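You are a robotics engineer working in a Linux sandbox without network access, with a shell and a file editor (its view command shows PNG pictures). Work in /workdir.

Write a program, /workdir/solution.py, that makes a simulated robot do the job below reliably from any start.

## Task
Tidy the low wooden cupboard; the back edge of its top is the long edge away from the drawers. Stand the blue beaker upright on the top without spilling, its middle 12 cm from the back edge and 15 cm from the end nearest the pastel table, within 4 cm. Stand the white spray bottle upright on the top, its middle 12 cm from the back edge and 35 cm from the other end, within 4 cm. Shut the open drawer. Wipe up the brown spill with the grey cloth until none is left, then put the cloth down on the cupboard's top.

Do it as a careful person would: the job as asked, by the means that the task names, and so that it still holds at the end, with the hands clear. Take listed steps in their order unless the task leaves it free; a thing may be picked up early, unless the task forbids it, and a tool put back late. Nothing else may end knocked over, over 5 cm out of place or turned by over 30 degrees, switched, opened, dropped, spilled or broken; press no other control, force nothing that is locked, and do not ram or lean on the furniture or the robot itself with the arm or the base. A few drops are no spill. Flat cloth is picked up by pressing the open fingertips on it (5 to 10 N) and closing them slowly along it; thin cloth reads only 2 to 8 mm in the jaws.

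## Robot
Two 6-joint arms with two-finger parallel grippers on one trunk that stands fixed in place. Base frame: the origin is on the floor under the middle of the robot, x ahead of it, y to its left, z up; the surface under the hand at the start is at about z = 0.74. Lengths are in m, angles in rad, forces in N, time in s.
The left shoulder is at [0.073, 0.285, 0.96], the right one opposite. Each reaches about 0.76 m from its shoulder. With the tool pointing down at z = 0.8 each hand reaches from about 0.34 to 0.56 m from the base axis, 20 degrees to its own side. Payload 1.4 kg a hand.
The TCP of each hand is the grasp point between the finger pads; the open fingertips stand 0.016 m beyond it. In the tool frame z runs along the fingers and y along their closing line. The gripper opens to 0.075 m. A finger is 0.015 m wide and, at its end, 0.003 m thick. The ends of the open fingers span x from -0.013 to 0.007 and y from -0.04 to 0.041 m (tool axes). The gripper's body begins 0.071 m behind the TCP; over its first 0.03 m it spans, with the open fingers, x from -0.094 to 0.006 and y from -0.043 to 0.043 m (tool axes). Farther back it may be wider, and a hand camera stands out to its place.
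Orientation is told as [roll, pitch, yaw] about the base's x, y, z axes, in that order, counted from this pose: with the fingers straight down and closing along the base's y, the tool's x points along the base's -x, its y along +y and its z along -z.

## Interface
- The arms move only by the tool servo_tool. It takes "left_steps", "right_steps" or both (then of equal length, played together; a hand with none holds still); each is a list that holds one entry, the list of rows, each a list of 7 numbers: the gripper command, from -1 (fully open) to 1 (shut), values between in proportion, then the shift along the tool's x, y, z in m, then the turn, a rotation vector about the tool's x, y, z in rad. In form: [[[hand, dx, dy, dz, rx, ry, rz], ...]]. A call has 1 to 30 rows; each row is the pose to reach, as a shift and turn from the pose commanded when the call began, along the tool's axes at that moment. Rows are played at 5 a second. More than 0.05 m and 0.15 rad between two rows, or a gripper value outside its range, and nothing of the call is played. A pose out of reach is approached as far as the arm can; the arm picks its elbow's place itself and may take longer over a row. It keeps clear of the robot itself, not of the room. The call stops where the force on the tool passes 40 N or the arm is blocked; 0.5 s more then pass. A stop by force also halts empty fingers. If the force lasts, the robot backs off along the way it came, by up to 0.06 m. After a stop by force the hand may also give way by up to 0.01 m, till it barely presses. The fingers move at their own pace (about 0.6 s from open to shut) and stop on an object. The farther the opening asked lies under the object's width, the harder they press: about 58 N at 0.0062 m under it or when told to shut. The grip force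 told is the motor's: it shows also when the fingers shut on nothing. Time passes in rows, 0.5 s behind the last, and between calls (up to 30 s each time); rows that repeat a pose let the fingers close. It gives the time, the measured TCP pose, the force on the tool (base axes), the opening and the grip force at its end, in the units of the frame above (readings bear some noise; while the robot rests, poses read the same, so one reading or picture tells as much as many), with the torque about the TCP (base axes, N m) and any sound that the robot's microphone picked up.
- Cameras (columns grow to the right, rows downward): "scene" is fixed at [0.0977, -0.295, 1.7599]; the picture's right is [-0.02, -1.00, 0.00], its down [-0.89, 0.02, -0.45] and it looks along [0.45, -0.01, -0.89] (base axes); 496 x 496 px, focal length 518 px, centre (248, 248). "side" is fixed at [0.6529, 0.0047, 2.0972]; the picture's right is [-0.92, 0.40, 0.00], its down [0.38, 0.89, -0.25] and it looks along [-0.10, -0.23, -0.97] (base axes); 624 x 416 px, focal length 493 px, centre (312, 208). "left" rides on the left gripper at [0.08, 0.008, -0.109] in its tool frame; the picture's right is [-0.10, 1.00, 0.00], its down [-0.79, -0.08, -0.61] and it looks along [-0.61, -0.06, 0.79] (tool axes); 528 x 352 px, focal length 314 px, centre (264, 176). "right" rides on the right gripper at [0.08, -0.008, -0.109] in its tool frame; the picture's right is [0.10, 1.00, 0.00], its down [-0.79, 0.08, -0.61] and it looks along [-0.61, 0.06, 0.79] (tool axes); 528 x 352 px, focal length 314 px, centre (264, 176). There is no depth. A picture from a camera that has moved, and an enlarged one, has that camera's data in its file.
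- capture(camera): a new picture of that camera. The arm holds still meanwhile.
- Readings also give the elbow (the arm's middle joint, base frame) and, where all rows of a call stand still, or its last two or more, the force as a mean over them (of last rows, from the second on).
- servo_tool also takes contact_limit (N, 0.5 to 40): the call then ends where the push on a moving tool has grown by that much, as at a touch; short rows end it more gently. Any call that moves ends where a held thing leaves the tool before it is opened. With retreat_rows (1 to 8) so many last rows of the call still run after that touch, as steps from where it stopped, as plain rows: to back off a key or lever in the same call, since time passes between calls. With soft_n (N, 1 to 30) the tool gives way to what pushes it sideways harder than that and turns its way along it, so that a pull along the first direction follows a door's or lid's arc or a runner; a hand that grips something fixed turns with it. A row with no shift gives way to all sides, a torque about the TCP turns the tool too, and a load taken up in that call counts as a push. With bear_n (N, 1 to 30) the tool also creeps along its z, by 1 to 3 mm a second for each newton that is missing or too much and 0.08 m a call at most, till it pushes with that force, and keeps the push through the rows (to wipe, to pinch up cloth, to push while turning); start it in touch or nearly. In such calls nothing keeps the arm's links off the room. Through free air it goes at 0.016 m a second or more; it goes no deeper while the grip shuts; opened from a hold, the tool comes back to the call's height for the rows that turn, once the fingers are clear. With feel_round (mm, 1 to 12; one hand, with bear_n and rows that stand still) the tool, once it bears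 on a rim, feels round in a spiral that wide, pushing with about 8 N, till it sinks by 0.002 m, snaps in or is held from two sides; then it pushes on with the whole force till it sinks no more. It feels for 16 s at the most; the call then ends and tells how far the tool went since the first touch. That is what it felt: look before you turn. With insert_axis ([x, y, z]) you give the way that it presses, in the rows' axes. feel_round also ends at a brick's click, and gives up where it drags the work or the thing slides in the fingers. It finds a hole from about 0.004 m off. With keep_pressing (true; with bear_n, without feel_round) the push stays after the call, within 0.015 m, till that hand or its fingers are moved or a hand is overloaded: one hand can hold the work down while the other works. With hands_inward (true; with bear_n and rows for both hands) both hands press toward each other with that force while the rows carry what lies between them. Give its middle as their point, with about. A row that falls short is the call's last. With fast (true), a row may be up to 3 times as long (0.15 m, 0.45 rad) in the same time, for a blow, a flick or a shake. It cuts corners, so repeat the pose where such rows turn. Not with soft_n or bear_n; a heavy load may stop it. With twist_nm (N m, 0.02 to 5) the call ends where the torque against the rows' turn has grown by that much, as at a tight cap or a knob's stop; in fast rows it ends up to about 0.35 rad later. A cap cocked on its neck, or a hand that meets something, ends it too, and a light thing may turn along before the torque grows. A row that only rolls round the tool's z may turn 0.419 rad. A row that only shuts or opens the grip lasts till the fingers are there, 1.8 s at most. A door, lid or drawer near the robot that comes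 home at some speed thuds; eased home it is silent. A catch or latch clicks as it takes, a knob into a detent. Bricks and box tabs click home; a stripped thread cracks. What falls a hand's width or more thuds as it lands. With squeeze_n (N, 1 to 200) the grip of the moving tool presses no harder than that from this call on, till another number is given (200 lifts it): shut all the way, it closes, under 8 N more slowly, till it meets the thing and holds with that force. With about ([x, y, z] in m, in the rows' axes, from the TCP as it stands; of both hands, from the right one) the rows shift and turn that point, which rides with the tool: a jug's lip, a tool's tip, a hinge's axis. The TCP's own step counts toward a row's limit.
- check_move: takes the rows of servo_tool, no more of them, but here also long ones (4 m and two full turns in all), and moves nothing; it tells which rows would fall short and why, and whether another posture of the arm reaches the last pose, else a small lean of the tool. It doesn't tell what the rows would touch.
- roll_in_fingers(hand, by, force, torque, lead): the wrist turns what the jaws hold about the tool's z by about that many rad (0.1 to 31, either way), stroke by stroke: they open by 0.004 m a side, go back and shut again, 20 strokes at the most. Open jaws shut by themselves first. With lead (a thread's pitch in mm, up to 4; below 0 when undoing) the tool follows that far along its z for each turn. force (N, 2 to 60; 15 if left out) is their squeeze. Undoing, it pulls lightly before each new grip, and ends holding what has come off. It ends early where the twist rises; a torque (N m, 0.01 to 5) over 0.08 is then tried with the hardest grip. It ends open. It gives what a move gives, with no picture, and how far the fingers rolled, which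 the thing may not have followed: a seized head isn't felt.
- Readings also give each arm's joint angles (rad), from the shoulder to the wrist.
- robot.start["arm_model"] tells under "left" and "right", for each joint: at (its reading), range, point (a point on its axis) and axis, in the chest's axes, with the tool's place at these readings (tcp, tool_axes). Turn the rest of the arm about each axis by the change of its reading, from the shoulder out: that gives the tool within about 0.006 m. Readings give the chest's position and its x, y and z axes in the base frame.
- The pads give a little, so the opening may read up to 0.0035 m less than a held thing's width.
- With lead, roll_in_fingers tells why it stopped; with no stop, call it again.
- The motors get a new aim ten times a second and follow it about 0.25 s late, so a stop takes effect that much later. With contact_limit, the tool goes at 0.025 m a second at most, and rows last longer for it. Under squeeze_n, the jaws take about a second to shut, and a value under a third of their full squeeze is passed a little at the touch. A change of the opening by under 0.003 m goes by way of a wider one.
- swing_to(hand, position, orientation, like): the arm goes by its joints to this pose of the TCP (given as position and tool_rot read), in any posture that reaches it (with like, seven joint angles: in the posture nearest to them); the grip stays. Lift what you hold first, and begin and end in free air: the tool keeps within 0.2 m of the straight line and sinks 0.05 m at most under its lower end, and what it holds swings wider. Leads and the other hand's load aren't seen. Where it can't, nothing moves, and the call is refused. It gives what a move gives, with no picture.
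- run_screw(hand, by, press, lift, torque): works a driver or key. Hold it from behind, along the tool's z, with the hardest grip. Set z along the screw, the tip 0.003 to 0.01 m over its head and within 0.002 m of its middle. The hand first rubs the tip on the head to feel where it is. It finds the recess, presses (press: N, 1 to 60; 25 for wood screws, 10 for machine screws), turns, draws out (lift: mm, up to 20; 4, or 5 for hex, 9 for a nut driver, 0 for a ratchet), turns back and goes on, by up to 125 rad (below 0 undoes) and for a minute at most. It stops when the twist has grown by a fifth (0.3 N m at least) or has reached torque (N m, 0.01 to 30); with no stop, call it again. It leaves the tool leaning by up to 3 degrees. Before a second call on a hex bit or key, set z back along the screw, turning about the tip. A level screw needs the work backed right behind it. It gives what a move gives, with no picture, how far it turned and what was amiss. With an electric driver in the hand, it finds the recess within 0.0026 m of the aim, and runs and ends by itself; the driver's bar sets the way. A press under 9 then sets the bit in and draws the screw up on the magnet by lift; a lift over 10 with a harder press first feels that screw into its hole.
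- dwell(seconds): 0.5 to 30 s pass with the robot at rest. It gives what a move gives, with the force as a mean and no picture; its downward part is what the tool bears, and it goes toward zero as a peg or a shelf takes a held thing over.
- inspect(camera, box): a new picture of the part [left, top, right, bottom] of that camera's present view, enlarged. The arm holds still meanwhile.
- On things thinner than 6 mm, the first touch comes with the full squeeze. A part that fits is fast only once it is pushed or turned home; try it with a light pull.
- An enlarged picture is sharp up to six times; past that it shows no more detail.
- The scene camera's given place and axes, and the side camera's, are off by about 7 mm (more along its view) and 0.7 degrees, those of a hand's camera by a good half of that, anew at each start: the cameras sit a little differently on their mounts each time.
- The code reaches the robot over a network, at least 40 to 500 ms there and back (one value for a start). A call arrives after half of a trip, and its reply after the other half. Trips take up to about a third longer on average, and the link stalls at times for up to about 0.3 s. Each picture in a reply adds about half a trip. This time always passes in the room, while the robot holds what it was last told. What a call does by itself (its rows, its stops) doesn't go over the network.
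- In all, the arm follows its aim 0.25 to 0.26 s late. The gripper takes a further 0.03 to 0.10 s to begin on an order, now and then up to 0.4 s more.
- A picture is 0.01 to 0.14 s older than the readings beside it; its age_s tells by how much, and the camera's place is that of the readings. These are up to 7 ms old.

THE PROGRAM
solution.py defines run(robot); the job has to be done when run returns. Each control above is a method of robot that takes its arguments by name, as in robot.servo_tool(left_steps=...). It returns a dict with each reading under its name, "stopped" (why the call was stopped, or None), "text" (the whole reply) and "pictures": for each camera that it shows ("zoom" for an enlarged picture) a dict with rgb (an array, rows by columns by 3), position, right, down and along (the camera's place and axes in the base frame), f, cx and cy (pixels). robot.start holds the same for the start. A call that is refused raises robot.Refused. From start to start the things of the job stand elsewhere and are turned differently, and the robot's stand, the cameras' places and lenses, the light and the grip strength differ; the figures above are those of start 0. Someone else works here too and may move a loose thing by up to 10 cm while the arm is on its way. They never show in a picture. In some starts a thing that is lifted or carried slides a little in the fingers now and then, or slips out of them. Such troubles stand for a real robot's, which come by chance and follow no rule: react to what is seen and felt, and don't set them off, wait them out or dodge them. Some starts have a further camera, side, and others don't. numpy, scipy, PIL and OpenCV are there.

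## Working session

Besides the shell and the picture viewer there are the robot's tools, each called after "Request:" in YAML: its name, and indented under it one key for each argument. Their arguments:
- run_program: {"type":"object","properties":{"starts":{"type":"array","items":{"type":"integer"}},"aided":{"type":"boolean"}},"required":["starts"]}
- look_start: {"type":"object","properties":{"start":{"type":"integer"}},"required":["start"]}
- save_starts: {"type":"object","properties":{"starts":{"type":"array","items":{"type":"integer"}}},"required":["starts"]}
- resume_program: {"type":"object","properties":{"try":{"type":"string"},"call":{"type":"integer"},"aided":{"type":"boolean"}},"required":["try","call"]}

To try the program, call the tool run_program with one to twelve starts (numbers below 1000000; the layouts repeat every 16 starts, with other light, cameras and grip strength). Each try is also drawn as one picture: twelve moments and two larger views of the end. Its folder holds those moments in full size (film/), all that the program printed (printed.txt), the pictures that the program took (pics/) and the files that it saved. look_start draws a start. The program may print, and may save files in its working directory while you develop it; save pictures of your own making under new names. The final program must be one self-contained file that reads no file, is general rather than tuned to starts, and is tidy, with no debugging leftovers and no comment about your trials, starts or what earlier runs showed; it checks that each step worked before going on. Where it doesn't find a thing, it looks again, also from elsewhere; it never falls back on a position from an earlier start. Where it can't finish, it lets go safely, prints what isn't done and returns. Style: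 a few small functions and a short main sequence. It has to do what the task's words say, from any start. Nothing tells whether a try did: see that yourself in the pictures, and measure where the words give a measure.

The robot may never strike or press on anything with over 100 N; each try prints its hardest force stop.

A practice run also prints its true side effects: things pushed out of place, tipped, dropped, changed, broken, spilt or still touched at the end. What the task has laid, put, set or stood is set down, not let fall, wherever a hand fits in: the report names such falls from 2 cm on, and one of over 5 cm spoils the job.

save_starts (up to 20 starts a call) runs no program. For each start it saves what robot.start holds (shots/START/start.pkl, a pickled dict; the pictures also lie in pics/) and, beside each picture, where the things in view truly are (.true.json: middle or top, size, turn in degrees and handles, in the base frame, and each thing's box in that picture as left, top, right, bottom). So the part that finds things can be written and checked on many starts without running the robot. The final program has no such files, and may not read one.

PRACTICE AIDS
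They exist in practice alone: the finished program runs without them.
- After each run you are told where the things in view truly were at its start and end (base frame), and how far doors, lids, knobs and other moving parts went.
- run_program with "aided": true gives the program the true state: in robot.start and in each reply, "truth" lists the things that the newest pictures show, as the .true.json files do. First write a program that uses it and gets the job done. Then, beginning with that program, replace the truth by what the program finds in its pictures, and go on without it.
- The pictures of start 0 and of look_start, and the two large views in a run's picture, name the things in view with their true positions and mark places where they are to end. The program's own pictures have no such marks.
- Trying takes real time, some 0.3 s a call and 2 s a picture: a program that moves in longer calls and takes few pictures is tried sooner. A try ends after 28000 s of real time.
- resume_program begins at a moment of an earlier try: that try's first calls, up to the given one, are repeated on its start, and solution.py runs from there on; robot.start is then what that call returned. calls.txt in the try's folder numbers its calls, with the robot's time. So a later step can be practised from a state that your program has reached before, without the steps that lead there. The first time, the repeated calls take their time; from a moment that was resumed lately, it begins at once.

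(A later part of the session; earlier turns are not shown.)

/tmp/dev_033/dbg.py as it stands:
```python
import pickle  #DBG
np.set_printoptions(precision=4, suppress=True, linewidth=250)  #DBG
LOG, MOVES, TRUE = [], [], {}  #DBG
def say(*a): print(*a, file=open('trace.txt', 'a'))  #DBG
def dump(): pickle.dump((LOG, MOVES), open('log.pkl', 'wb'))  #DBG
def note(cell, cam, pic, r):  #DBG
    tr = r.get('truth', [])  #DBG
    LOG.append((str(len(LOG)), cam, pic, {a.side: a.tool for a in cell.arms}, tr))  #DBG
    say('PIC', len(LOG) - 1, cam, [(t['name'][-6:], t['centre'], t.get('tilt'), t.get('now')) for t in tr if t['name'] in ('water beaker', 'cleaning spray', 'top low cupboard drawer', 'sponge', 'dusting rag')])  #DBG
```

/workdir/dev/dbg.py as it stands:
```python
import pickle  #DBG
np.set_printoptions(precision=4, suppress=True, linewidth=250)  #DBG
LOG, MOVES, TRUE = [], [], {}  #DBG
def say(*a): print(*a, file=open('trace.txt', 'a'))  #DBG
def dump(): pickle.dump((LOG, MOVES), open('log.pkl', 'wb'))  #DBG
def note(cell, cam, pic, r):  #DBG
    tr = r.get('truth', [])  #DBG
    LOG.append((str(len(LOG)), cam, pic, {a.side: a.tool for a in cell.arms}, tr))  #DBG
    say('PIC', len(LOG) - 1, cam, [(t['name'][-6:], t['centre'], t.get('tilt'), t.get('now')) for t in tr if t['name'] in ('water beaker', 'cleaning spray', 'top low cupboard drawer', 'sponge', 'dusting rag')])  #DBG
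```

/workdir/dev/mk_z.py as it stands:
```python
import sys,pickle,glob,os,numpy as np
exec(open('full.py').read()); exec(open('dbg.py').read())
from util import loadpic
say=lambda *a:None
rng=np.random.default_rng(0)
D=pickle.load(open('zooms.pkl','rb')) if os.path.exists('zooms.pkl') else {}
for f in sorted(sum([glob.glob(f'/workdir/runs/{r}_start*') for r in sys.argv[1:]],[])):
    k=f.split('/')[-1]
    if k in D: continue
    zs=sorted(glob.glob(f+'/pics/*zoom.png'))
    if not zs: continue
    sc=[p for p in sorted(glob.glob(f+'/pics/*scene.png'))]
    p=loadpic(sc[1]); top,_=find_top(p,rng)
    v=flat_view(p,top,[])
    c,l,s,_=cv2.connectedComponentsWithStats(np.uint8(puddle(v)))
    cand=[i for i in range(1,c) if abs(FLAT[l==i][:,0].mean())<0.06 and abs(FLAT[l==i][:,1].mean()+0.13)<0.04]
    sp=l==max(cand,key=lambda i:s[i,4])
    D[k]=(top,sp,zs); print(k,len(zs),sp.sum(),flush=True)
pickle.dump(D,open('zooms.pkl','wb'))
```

View /workdir/dev/v.png

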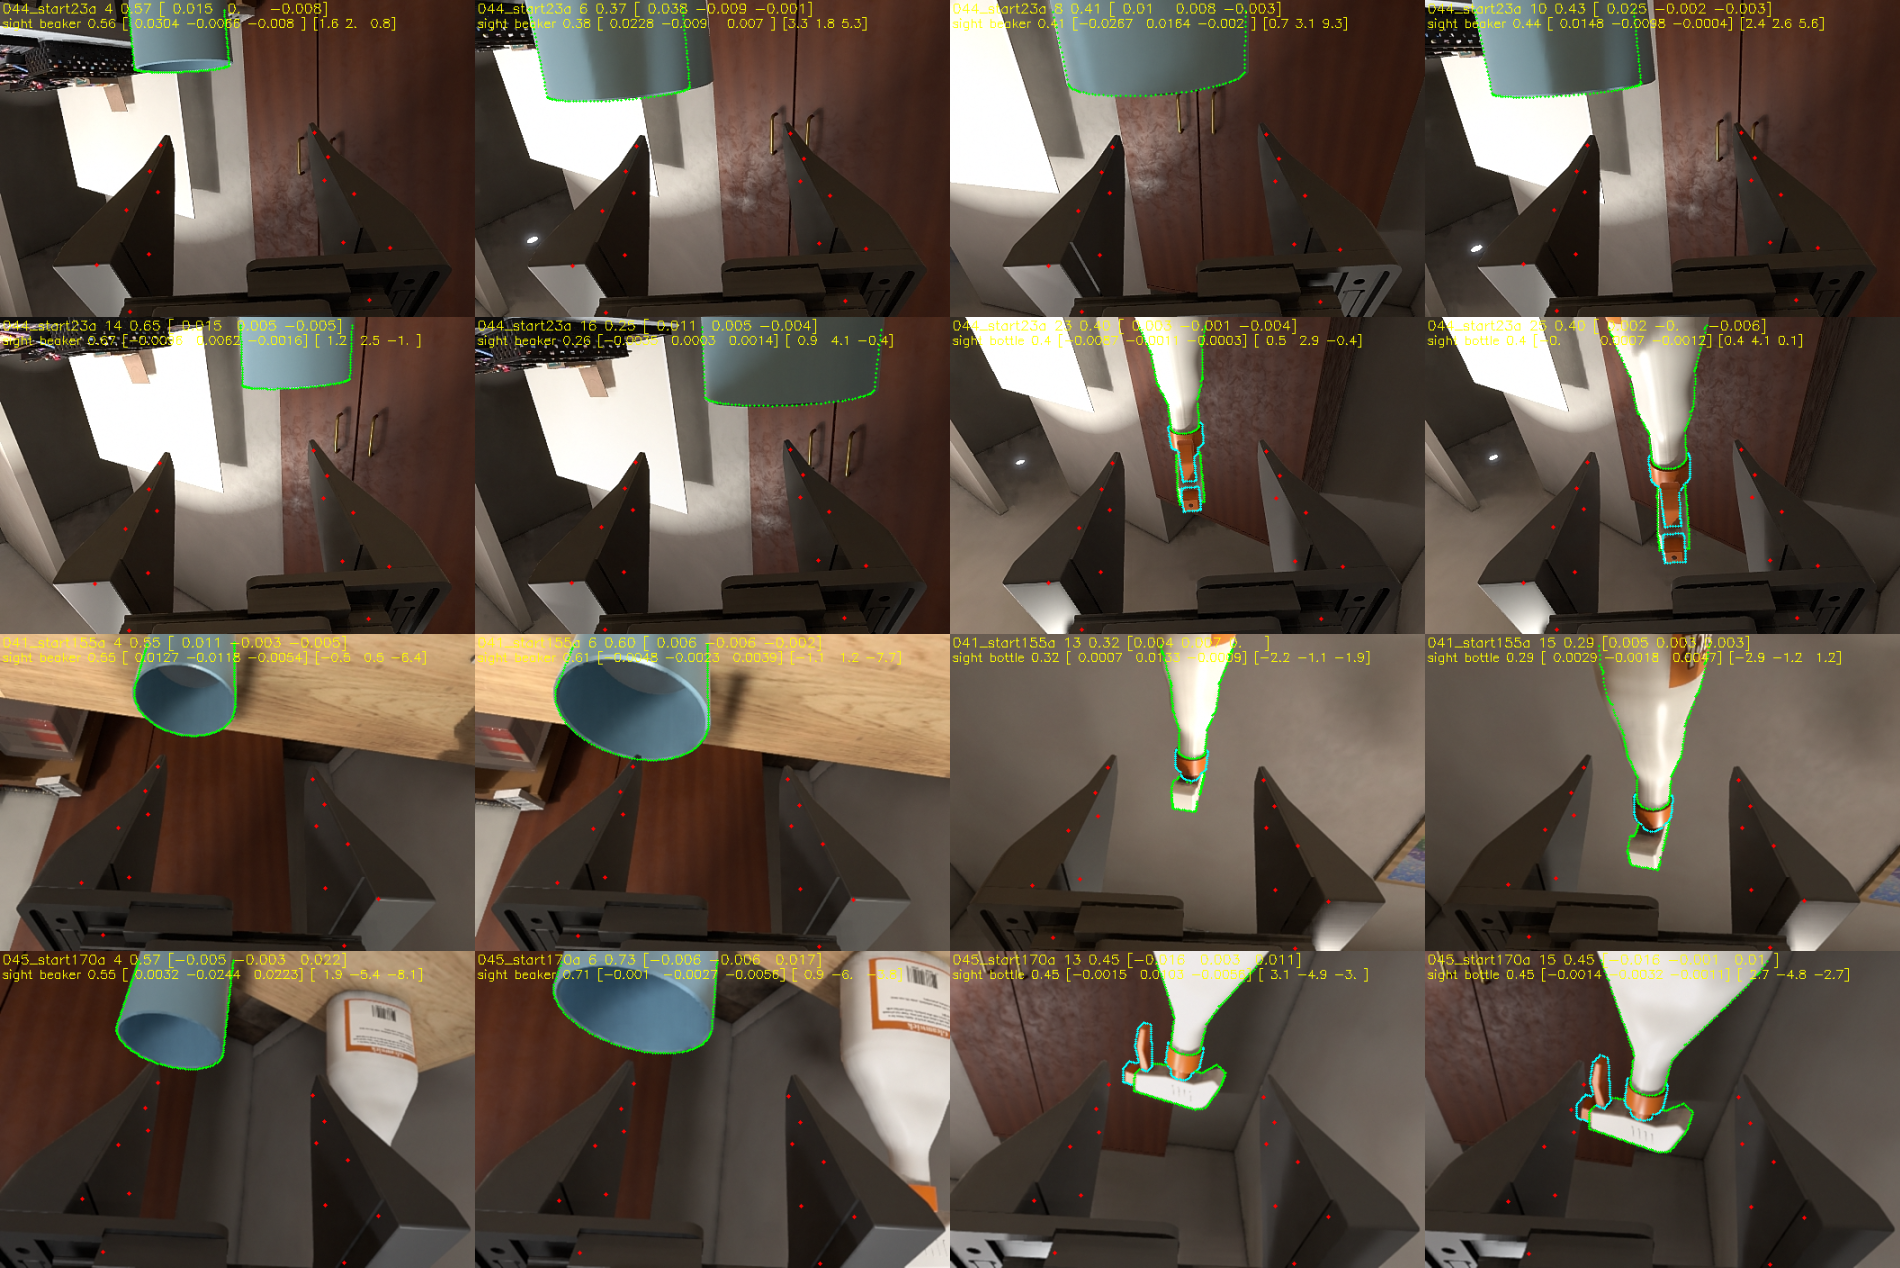

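```bash
cd /workdir/dev; export OMP_NUM_THREADS=1; sed -i 's/top,_=find_top(p,rng)/top,_=find_top(balanced(p),rng)/' mk_z.py; python mk_z.py 049; python t_z2.py 049; cat t_audit.py | head -30; python t_audit.py ../runs/049_* 2>&1 | tail -30
```

```text
049_start1047 1 2088
049_start1063 1 2241
049_start173 1 2171
049_start185 1 2043
049_start2009 1 2327
049_start2023 1 1956
049_start2035 1 2264
049_start2037 1 1935
049_start23 1 2228
049_start999 1 2050
"""near misses of the arm with the standing things, per phase"""
import sys,pickle,re,os
exec(open("full_043.py").read()); exec(open('dbg.py').read())
np.set_printoptions(precision=3,suppress=True,linewidth=200)
say=lambda *a:None
def cloud(name):
    pts=np.vstack([p for _,p in SHAPES[name]])
    if name=='bottle': return np.vstack([pts]+[rings((h,*[np.interp(h,BODY[:,0],BODY[:,k]) for k in (1,2)])) for h in np.arange(0,0.2,0.015)])[::2]
    if name=='beaker': return rings(*[(h,0.04+0.035*h,0.04+0.035*h) for h in np.linspace(0,0.13,10)])
    return np.vstack([grid((-.045,.046),(-.03,.031),0.015)+0.03*UP])
CL={n:cloud(n) for n in SHAPES}
def audit(run):
    LOG,MOVES=pickle.load(open(f'/workdir/runs/{run}/log.pkl','rb'))
    rng=np.random.default_rng(0)
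    lines=open(f'/workdir/runs/{run}/trace.txt').read().split('\n')
    top=None; fr={}; loc={}; pic=None; m=0; step='start'; worst={}; handling=None
    for l in lines:
        if l.startswith('PIC'):
            k=int(l.split()[1]); pic=LOG[k] if k<len(LOG) else None
        elif l.startswith('STEP'): step=l[5:22]
        elif l.startswith('spot') and pic and pic[1]=='scene':
            name=l.split()[1]; match=float(l.split()[2]); p=np.array(re.findall(r'-?\d+\.?\d*',l[l.index('['):]),float)
            if top is None: top,_=find_top(pic[2],rng)
            if match<=0.14: fr.pop(name,None) if name!='sponge' and handling!=name else 0; continue
            if name not in fr or np.linalg.norm(p-loc[name])>0.006:
                rough=search(pic[2],name,top); fr[name],_=fit(pic[2],name,rough,(0.015,0.015,0,0,0,0.3),rng,rough[:3,3]); loc[name]=p
        elif re.match(r'plan (beaker|bottle)',l): handling=l.split()[1]
        elif l.startswith('OFF'): handling=None
        elif re.match(r'    [lr] \d+ t',l):
            if m>=len(MOVES): break
../runs/049_start1047 wipe up the spil/sponge (0.028, 256.6, 32)
../runs/049_start1063 wipe up the spil/bottle (0.037, 193.4, 32); wipe up the spil/sponge (0.022, 246.8, 32)
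../runs/049_start173 
../runs/049_start185 wipe up the spil/sponge (0.017, 244.7, 37)
../runs/049_start2009 
../runs/049_start2023 stand the beaker/sponge (0.013, 47.6, 13)
../runs/049_start2035 
../runs/049_start2037 
../runs/049_start23 
../runs/049_start999 stand the beaker/sponge (0.027, 50.9, 13)
```

View /workdir/dev/v.png

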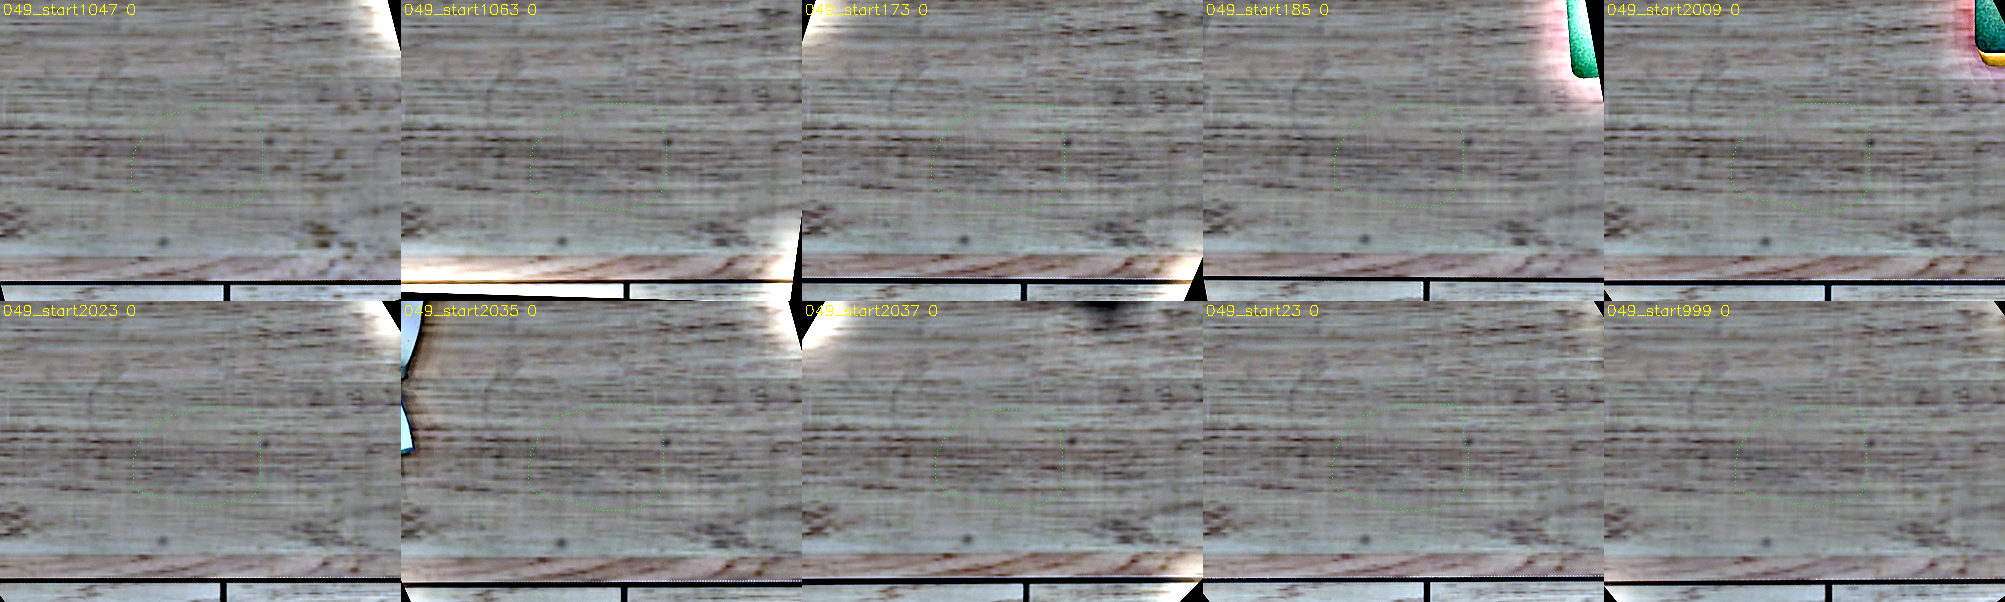

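```bash
cd /workdir/dev; grep -n "match > 0.08" p3_see.py; cat build.sh; wc -l p*.py; cat p1_model.py p2_arm.py
```

```text
184:    if match > 0.08:
cd /workdir/dev
cat p1_model.py p2_arm.py p3_see.py p4_look.py p5_steps.py > full.py
if [ "$1" = final ]; then grep -v '#DBG' full.py | cat -s > /dev/null; python - <<'PY'
import re
s=''.join(l for l in open('full.py') if '#DBG' not in l)
s=re.sub(r'\n{4,}','\n\n\n',s)
open('../solution.py','w').write(s)
PY
else cat full.py dbg.py $1 > ../solution.py; fi
  251 p1_model.py
  210 p2_arm.py
  271 p3_see.py
  117 p4_look.py
  396 p5_steps.py
   40 pnp.py
 1285 total
"""Tidy the low cupboard: stand the beaker and the spray bottle at their places, shut the drawer, wipe up the spill.

Things are found by fitting their shapes to the pictures. Moves are planned with a model of the soft arms.
Each step is repeated until a fresh picture shows it done; see STEPS and run at the end.
"""
from collections import namedtuple
from functools import partial
from itertools import product

import cv2
import numpy as np
from scipy.spatial.transform import Rotation

UP = np.array([0.0, 0.0, 1.0])
TOP = 0.74                                    # height of the cupboard's top
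END, BACK, FRONT = 0.45, 0.235, -0.235        # its edges in its own frame: x to the right, y to the back
DRAWER_HIGH = 0.48                            # height of the drawer's upper edge


class Trouble(Exception):
    """A step did not work out."""


# ---------------------------------------------------------------- poses (4 x 4, base frame)

def pose(position, yaw=0.0):
    return tool_pose(position, yaw, np.pi)


def tool_pose(position, yaw, tilt, roll=0.0):
    """The fingers lean out from straight down by tilt, toward the heading yaw."""
    angles = np.stack(np.broadcast_arrays(yaw, np.pi - tilt, roll), -1)
    result = np.tile(np.eye(4), angles.shape[:-1] + (1, 1))
    result[..., :3, :3] = Rotation.from_euler('ZYZ', angles).as_matrix()
    result[..., :3, 3] = position
    return result


def place(frame, points):
    origin = frame[:3, 3] if frame.ndim == 2 else frame[:, None, :3, 3]
    return np.asarray(points, float) @ frame[..., :3, :3].swapaxes(-1, -2) + origin


def local(frame, points):
    return (np.asarray(points, float) - frame[:3, 3]) @ frame[:3, :3]


def shifted(frame, shift):
    result = frame.copy()
    result[..., :3, 3] += shift
    return result


def turned(frame, pivot, spins):
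    """A frame turned about a point by each of the rotation vectors."""
    result = pose(pivot, np.zeros(len(spins)))
    result[:, :3, :3] = Rotation.from_rotvec(spins).as_matrix()
    return result @ shifted(frame, -pivot)


def apart(one, other):
    return np.linalg.norm(one[:3, 3] - other[:3, 3])


def heading(angle):
    return np.stack([np.cos(angle), np.sin(angle), 0 * angle], -1)


def bearing(vector):
    return np.arctan2(vector[1], vector[0])


def between(start, end):
    """Closely spaced poses on the straight way from start to end."""
    shift = end[:3, 3] - start[:3, 3]
    spin = Rotation.from_matrix(end[:3, :3] @ start[:3, :3].T).as_rotvec()
    count = int(max(np.linalg.norm(shift) / 0.004, np.linalg.norm(spin) / 0.015)) + 2
    parts = np.linspace(0, 1, count)[:, None]
    way = np.tile(start, (count, 1, 1))
    way[:, :3, :3] = Rotation.from_rotvec(parts * spin).as_matrix() @ start[:3, :3]
    way[:, :3, 3] += parts * shift
    return way


def through(*corners):
    return np.concatenate([between(a, b) for a, b in zip(corners, corners[1:])])


# ---------------------------------------------------------------- the arm's model
# A posture is (yaw, shoulder, elbow, wrist pitch, wrist bend, roll), alike for both arms.

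SHOULDER = {'left': np.array([0.06, 0.3, 0.96]), 'right': np.array([0.06, -0.3, 0.96])}
HUB, UPPER, FORE, KINK, WRIST, HAND, CRANK = 0.02, 0.264, 0.2522, 0.2402, 0.074, 0.1663, 0.044
LOWEST = np.array([-2.5, -1.45, KINK + 0.2, -1.48, -1.45, -1.98])
HIGHEST = np.array([2.5, 2.0, 2.95, 1.48, 1.45, 1.98])
STIFFNESS = np.array([80.0, 80.0, 80.0, 10.0, 10.0, 10.0])    # N m per rad
BODY_BALLS = np.array([[-0.044, 0, -0.125, 0.034], [-0.085, 0, -0.09, 0.022], [0.085, 0, -0.117, 0.02],
                       [0.05, 0, -0.118, 0.012], [0.015, 0, -0.118, 0.012]]
                      + [[x, y, -0.075, 0.017] for x in (-0.008, -0.044, -0.08) for y in (-0.03, 0, 0.03)])
FINGER_BALLS = np.array([[0, 0.002, 0.01, 0.007], [-0.002, 0.004, -0.008, 0.009], [-0.016, 0.004, -0.008, 0.009],
                         [-0.004, 0.009, -0.03, 0.012], [-0.036, 0.009, -0.03, 0.012], [-0.007, 0.014, -0.053, 0.015],
                         [-0.044, 0.014, -0.053, 0.015], [-0.08, 0.008, -0.055, 0.013]])


def forward(side, postures):
    """The tool poses of postures, and balls (x, y, z, radius) that cover the arm's links."""
    yaw, shoulder, elbow, pitch, bend, roll = np.atleast_2d(postures).T[..., None]
    out, across = heading(yaw[:, 0]), heading(yaw[:, 0] + np.pi / 2)

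    def link(angle):
        return np.sin(angle) * out + np.cos(angle) * UP

    root = SHOULDER[side] + HUB * out
    knee = root + UPPER * link(shoulder)
    wrist = knee + FORE * link(shoulder + elbow - KINK)
    along, under = link(shoulder + elbow + pitch), link(shoulder + elbow + pitch + np.pi / 2)
    centre = wrist + WRIST * along
    z = np.cos(bend) * along + np.sin(bend) * across
    x = np.cos(roll) * under + np.sin(roll) * np.cross(z, under)
    tools = np.tile(np.eye(4), (len(z), 1, 1))
    tools[:, :3] = np.stack([x, np.cross(z, x), z, centre + HAND * z + CRANK * x], -1)
    bracket = knee + 0.06 * link(shoulder + elbow - np.pi / 2)
    balls = [(root + t * (knee - root), 0.035) for t in (0.5, 0.75)] + [(knee, 0.05)]
    balls += [(bracket + t * (wrist - bracket), 0.042) for t in np.linspace(0, 1, 6)]
    balls += [(centre, 0.04), (centre - 0.055 * under, 0.04)]
    return tools, np.stack([np.column_stack([c, np.full(len(c), r)]) for c, r in balls], 1)


def inverse(side, tools):
    """The postures for tool poses; for those out of reach, the elbow is stretched."""
    x, _, z, position = np.reshape(tools, (-1, 4, 4))[:, :3].transpose(2, 0, 1)
    centre = position - HAND * z - CRANK * x - SHOULDER[side]
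    yaw = bearing(centre.T)
    out, across = heading(yaw), heading(yaw + np.pi / 2)
    lean = (np.arctan2((z * out).sum(1), z[:, 2]) + 1) % (2 * np.pi) - 1
    far, high = (centre * out).sum(1) - HUB - WRIST * np.sin(lean), centre[:, 2] - WRIST * np.cos(lean)
    cosine = (far ** 2 + high ** 2 - UPPER ** 2 - FORE ** 2) / (2 * UPPER * FORE)
    fold = np.arccos(np.clip(cosine, -1, 1))
    shoulder = np.arctan2(far, high) - np.arctan2(FORE * np.sin(fold), UPPER + FORE * cosine)
    under = np.cos(lean)[:, None] * out - np.sin(lean)[:, None] * UP
    roll = np.arctan2((x * np.cross(z, under)).sum(1), (x * under).sum(1))
    bend = np.arcsin(np.clip((z * across).sum(1), -1, 1))
    return np.column_stack([yaw, shoulder, fold + KINK, lean - shoulder - fold - KINK, bend, roll])


def slack(postures):
    """How far the nearest joint is from its limit."""
    return np.minimum(postures - LOWEST, HIGHEST - postures).min(-1)


def outreach(postures):
    """How far the wrist lies ahead of the shoulder's upright axis; near that axis the arm does not follow its rows."""
    _, shoulder, elbow, pitch, _, _ = postures.T
    return HUB + UPPER * np.sin(shoulder) + FORE * np.sin(shoulder + elbow - KINK) + WRIST * np.sin(shoulder + elbow + pitch)


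def jacobian(side, postures):
    tips = np.stack([forward(side, postures + 1e-4 * joint)[0][:, :3, 3] for joint in np.eye(7, 6)], -1)
    return (tips[..., :-1] - tips[..., -1:]) / 1e-4


def give(side, postures, force):
    """How far the soft joints yield to a force on the tool."""
    return np.asarray(force, float) @ jacobian(side, postures) / STIFFNESS


def hardness(side, postures, direction):
    """The force per metre with which the tool resists a shift in this direction."""
    levers = jacobian(side, postures)
    return np.linalg.norm(np.linalg.inv(levers / STIFFNESS @ levers.swapaxes(1, 2) + 1e-7 * np.eye(3)) @ direction, axis=1)


def arm_balls(side, postures, gap, fingers=True):
    """Balls that cover the arm and its hand, for each posture."""
    tools, links = forward(side, postures)
    finger = FINGER_BALLS[FINGER_BALLS[:, 2] < (1 if fingers else -0.05)] + [0, gap / 2, 0, 0]
    hand = np.tile(np.vstack([BODY_BALLS, finger, finger * [1, -1, 1, 1]]), (len(tools), 1, 1))
    hand[..., :3] = hand[..., :3] @ tools[:, :3, :3].transpose(0, 2, 1) + tools[:, None, :3, 3]
    return np.concatenate([links, hand], 1)


# ---------------------------------------------------------------- keeping clear
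# An obstacle is (frame, lowest corner, highest corner).

ROOMY = 0.055                                 # the clearance that a travelling arm keeps where it can
TRUNK = [(np.eye(4), (-0.08, -0.425, 0.805), (0.17, 0.425, 0.855)),
         (np.eye(4), (-0.09, -0.09, 0.0), (0.09, 0.09, 0.81)),
         (np.eye(4), (-0.075, -0.04, 0.85), (0.005, 0.04, 1.6))]


def furniture(top, drawer):
    """The cupboard with its handles and drawer, and the bounds of the free room around it."""
    high = DRAWER_HIGH - TOP
    return [(top, (-END, FRONT, -TOP), (END, BACK, 0)),
            (top, (-0.055, FRONT - 0.048, -0.22), (0.055, FRONT, -0.04)),
            (top, (-END, FRONT - drawer, -TOP), (END, FRONT, high)),
            (top, (-0.095, FRONT - drawer - 0.048, -0.37), (0.095, FRONT, -0.35)),
            (top, (-2, -2, -TOP), (-END - 0.2, 2, 2)),
            (top, (-2, BACK + 0.2, -TOP), (2, 2, 2)),
            (top, (END + 0.15, -2, -TOP), (2, 2, 0.2))]


def clearance(balls, obstacles):
    """For each posture's balls, the least distance to any obstacle."""
    least = np.full(balls.shape[:-1], np.inf)
    for frame, low, high in obstacles:
        points = local(frame, balls[..., :3])
        outside = np.maximum(low - points, points - high)
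        least = np.minimum(least, np.linalg.norm(np.maximum(outside, 0), axis=-1) + np.minimum(outside.max(-1), 0))
    return (least - balls[..., 3]).min(-1)


def sweep(start, end, step=0.05):
    return np.linspace(start, end, int(np.abs(end - start).max() / step) + 2)


def eased(posture, room, rng):
    """Postures that lead from this one straight out of a tight place; room gives each ball's clearance."""
    way = [posture]
    while len(way) < 20 and room(way[-1]).min() < ROOMY:
        tries = np.clip(way[-1] + rng.normal(0, 0.012, (300, 6)), LOWEST, HIGHEST)
        way.append(tries[np.argsort(np.exp(-room(tries) / 0.01).sum(1))[:30]].mean(0))
    return way


def route(start, end, free, rng):
    """Corner postures of a free way from start to end: two trees grow toward each other."""
    trees = ([[start]], [[end]])
    target = end
    for turn in range(1500):
        tips = []
        for tree in trees if turn % 2 else trees[::-1]:
            branch = min(tree, key=lambda b: np.abs(b[-1] - target).sum())
            line = sweep(branch[-1], target)
            target = line[max(np.argmin(np.append(free(line), False)) - 1, 0)]
            tips.append(branch + [target])
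            tree.append(tips[-1])
        if np.allclose(tips[0][-1], tips[1][-1]):
            first, second = tips if turn % 2 else tips[::-1]
            return shortened(first + second[::-1], free)
        target = np.clip(rng.uniform(-0.3, 1.3) * (end - start) + start + rng.normal(0, 0.7, 6), LOWEST + 0.1, HIGHEST - 0.1)
    raise Trouble('no free way for the arm')


def shortened(corners, free):
    line = np.concatenate([sweep(a, b, 0.2) for a, b in zip(corners, corners[1:])])
    kept = [0]
    while kept[-1] < len(line) - 1:
        ends = range(len(line) - 1, kept[-1] + 1, -1)
        kept.append(next((k for k in ends if free(sweep(line[kept[-1]], line[k])).all()), kept[-1] + 1))
    return line[kept]


# ---------------------------------------------------------------- moving

OPEN = 0.075
TIP = np.array([0.007, 0.0, 0.016])           # the fingers' foremost corner, in the tool's frame


class Cell:
    """The robot, its newest readings, and what is known of the room."""

    def __init__(self, robot):
        self.robot, self.reply = robot, robot.start
        self.rng = np.random.default_rng(0)
        self.top, self.things = None, {}
        self.drawer, self.pushes, self.latched = 0.0, 0, False
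        self.spill = self.stains = self.cloth_place = None
        self.arms = [Arm(self, side) for side in SHOULDER]

    def picture(self, camera):
        reply = self.robot.capture(camera=camera)
        note(self, camera, reply['pictures'][camera], reply)  #DBG
        picture = reply['pictures'][camera]
        return hand_balanced(picture) if camera in SHOULDER else balanced(picture, self.top)

    def boxes(self, but=None):
        return [(frame, *bounds(name)) for name, frame in self.things.items() if name != but]


class Arm:
    """One arm. Its joints are soft, so it is told to go beyond where it shall be."""

    def __init__(self, cell, side):
        self.cell, self.side, self.gap, self.parked = cell, side, OPEN, False
        self.told, self.trim = self.posture, np.zeros(6)
        self.offset = np.zeros(3)             # from where the scene camera sees a place to where this arm reads it
        self.aim = self.told  #DBG

    def reading(self, name):
        return self.cell.reply[f'{self.side}_{name}']

    @property
    def tool(self):
        result = pose(self.reading('position'))
        result[:3, :3] = Rotation.from_euler('xyz', self.reading('tool_rot')).as_matrix() * [-1, 1, -1]
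        return result

    @property
    def posture(self):
        joints, sign = self.reading('joint angles'), 1 if self.side == 'right' else -1
        return np.array([sign * joints[0], joints[1], joints[3], joints[4], sign * (np.pi / 2 - joints[5]), sign * joints[6]])

    def as_read(self, boxes):
        return [(shifted(frame, self.offset), low, high) for frame, low, high in boxes]

    def obstacles(self, but=None):
        cell = self.cell
        other = next(arm for arm in cell.arms if arm is not self)
        frame = pose(SHOULDER[other.side], other.posture[0])
        centres = local(frame, arm_balls(other.side, other.posture, OPEN)[0, :, :3])
        room = self.as_read(cell.boxes(but) + furniture(cell.top, cell.drawer))
        return room + TRUNK + [(frame, centres.min(0) - 0.05, centres.max(0) + 0.05)]

    def send(self, rows, gaps):
        """Command up to 30 postures in one call; False if the robot stopped on the way."""
        steps = np.linalg.inv(forward(self.side, self.told)[0]) @ forward(self.side, rows)[0]
        table = np.column_stack([np.clip(1 - 2 * np.broadcast_to(gaps, len(rows)) / OPEN, -1, 1), steps[:, :3, 3],
                                 Rotation.from_matrix(steps[:, :3, :3]).as_rotvec()])
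        self.cell.reply = self.cell.robot.servo_tool(**{self.side + '_steps': [table.tolist()]})
        self.show(self.told, rows, self.aim, '')  #DBG
        self.told = self.posture if self.cell.reply['stopped'] else rows[-1]
        return not self.cell.reply['stopped']

    def play(self, postures, step=0.03, force=(0, 0, 0)):
        """Go through postures that begin with the present one; False if the robot stopped on the way."""
        self.aim = postures[-1]  #DBG
        told = postures + self.trim + give(self.side, postures, force)
        told = thinned(self.side, told + np.linspace(1, 0, len(told))[:, None] * (self.told - told[0]), step)
        return all(self.send(told[first:first + 30], self.gap) for first in range(0, len(told), 30))

    def stroke(self, start, *legs, force=np.zeros(3), gaps=None):
        """One call of legs (pose, force to exert, rows); the aim leads the hand by what the joints yield."""
        rows = []
        for end, push, count in legs:
            way = between(start, end)
            for part in np.arange(1, count + 1) / count:
                posture = inverse(self.side, way[round(part * (len(way) - 1))])
                rows.append((posture + self.trim + give(self.side, posture, force + part * (push - force)))[0])
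            start, force = end, push
        self.aim = posture[0]  #DBG
        return self.send(np.array(rows), self.gap if gaps is None else gaps)

    def move(self, *corners, step=0.02):
        if not self.play(inverse(self.side, through(self.tool, *corners)), step):
            raise Trouble(f'the {self.side} arm was stopped: {self.cell.reply["stopped"]}')

    def settle(self, target, within=0.003, step=0.02):
        """Move to a pose, and make up for how far the joints stay behind."""
        for attempt in range(4):
            if apart(self.tool, target) > within:
                self.trim += 0.8 * bool(attempt) * (inverse(self.side, target)[0] - self.posture)
                self.move(target, step=step)

    def relax(self):
        """Stop pushing."""
        self.play(inverse(self.side, between(self.tool, self.tool)))

    def press(self, way, direction, limit):
        """Follow a way, pushing harder where held up, until the force passes the limit; True if a catch clicks first."""
        depth, force = way[:, :3, 3] @ direction, 0
        while force <= limit:
            before = self.tool[:3, 3] @ direction
            aim = way[min(np.searchsorted(depth, before + 0.012), len(way) - 1)]
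            self.play(inverse(self.side, between(self.tool, aim)), 0.008, force * direction)
            if 'click' in str(self.cell.reply.get('heard')):
                return True
            if 'leant' in self.cell.reply['text']:
                raise Trouble(f'the {self.side} arm leans on something')
            if self.tool[:3, 3] @ direction - before < 0.004:
                force += 3
        return False

    def rub(self, target, force):
        """Slide to a pose, pressing down, and make up for how far friction holds the hand back."""
        for attempt in range(2):
            missing = (target - self.tool)[:3, 3] * (1, 1, 0)
            if np.linalg.norm(missing) > 0.008:
                way = between(self.tool, shifted(target, attempt * missing))
                self.play(inverse(self.side, way), 0.02, force * (0.4 * missing / np.linalg.norm(missing) - UP))

    def grip(self, gap):
        self.gap = gap
        self.send([self.told], gap)
        return self.reading('finger_gap')

    def travel(self, goal, gap=OPEN):
        """Go to a posture, well clear of everything."""
        self.gap, self.parked = gap, False
        obstacles, rng = self.obstacles(), self.cell.rng

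        def room(postures):
            return clearance(arm_balls(self.side, postures, gap)[:, :, None], obstacles)

        leave, arrive = (eased(end, room, rng) for end in (self.posture, goal))
        ends = np.array([leave[-1], arrive[-1]])
        tight, folded = room(ends).min(1) - 0.003, min(*outreach(ends) - 0.01, 0.1)

        def free(postures):
            gone = np.abs(postures[:, None] - ends).max(-1)
            needed = np.minimum((tight + 0.06 * np.maximum(gone - 0.15, 0)).min(1), ROOMY)
            return (room(postures).min(1) > needed) & (outreach(postures) > folded)

        corners = [*leave, *route(*ends, free, rng), *arrive[::-1]]
        self.told, self.trim = self.posture, np.zeros(6)
        if not self.play(np.concatenate([sweep(a, b, 0.005) for a, b in zip(corners, corners[1:])])):
            raise Trouble(f'the {self.side} arm was stopped: {self.cell.reply["stopped"]}')

    def show(self, before, rows, goal, tag):  #DBG
        r = self.cell.reply  #DBG
        err = (1000 * (self.tool[:3, 3] - forward(self.side, goal)[0][0, :3, 3])).round()  #DBG
        MOVES.append((self.side, before, np.array(rows), goal, self.posture, None, self.reading('force'), self.reading('moment'), r['stopped']))  #DBG
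        say('   ', self.side[0], len(rows), 't', r['time'], self.reading('position'), 'err', err, 'F', self.reading('force'), 'gap', self.reading('finger_gap'), 'q', self.posture.round(2), 'lag', (1000 * (self.posture - rows[-1])).round(), tag or '', r['stopped'] or '', [l for l in r['text'].split('\n') if not l.startswith(('left', 'right', 'chest', 'time'))] or '')  #DBG


def thinned(side, postures, step):
    """Evenly spread postures of a dense way, no farther apart than a row may be."""
    way = forward(side, postures)[0]
    shifts = np.linalg.norm(np.diff(way[:, :3, 3], axis=0), axis=1)
    turns = Rotation.from_matrix(way[1:, :3, :3] @ way[:-1, :3, :3].transpose(0, 2, 1)).magnitude()
    length = np.append(0, np.cumsum(np.maximum(shifts, 0.3 * turns) / step + 1e-9))
    marks = np.linspace(0, length[-1], int(length[-1]) + 2)[1:]
    return np.column_stack([np.interp(marks, length, joint) for joint in postures.T])


def best(value, low, high, rng, count=400, rounds=8):
    """The highest value and its parameters between low and high: sampled, then narrowed down."""
    tried = rng.uniform(low, high, (4 * count, len(low)))
    values = value(tried)
    for spread in np.geomspace(0.1, 0.004, rounds):
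        order = np.argsort(-values)[:max(count // 15, 10)]
        base, one, other = tried[rng.choice(order, (3, count))]
        fresh = np.clip(base + 0.6 * (one - other) + rng.normal(0, spread, base.shape) * np.subtract(high, low), low, high)
        tried, values = np.vstack([tried[order], fresh]), np.append(values[order], value(fresh))
    return values.max(), tried[values.argmax()]


def way_room(side, ways, gap, obstacles, fingers=True):
    """For each way (poses in a row), the least clearance along it; far below zero where it is out of reach."""
    postures = inverse(side, ways).reshape(len(ways), -1, 6)
    room = slack(postures).min(1)
    room[np.abs(np.diff(postures, axis=1)).max((1, 2), initial=0) > 1.2] = -9
    good = room > 0
    room -= 1
    if good.any():
        balls = arm_balls(side, postures[good].reshape(-1, 6), gap, fingers)
        room[good] = clearance(balls, obstacles).reshape(good.sum(), -1).min(1)
    return room


def cramped(side, ways, gap, obstacles, margin):
    """For each way, how much nearer than the margin its poses come to the obstacles."""
    room = way_room(side, ways.reshape(-1, 1, 4, 4), gap, obstacles).reshape(len(ways), -1).min(1)
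    return np.maximum(margin - room, 0)


def tip_at(position, yaw, tilt, roll=0.0):
    """The tool pose that has the fingers' foremost corner at this position."""
    result = tool_pose(position, yaw, tilt, roll)
    result[..., :3, 3] -= result[..., :3, :3] @ TIP
    return result
```

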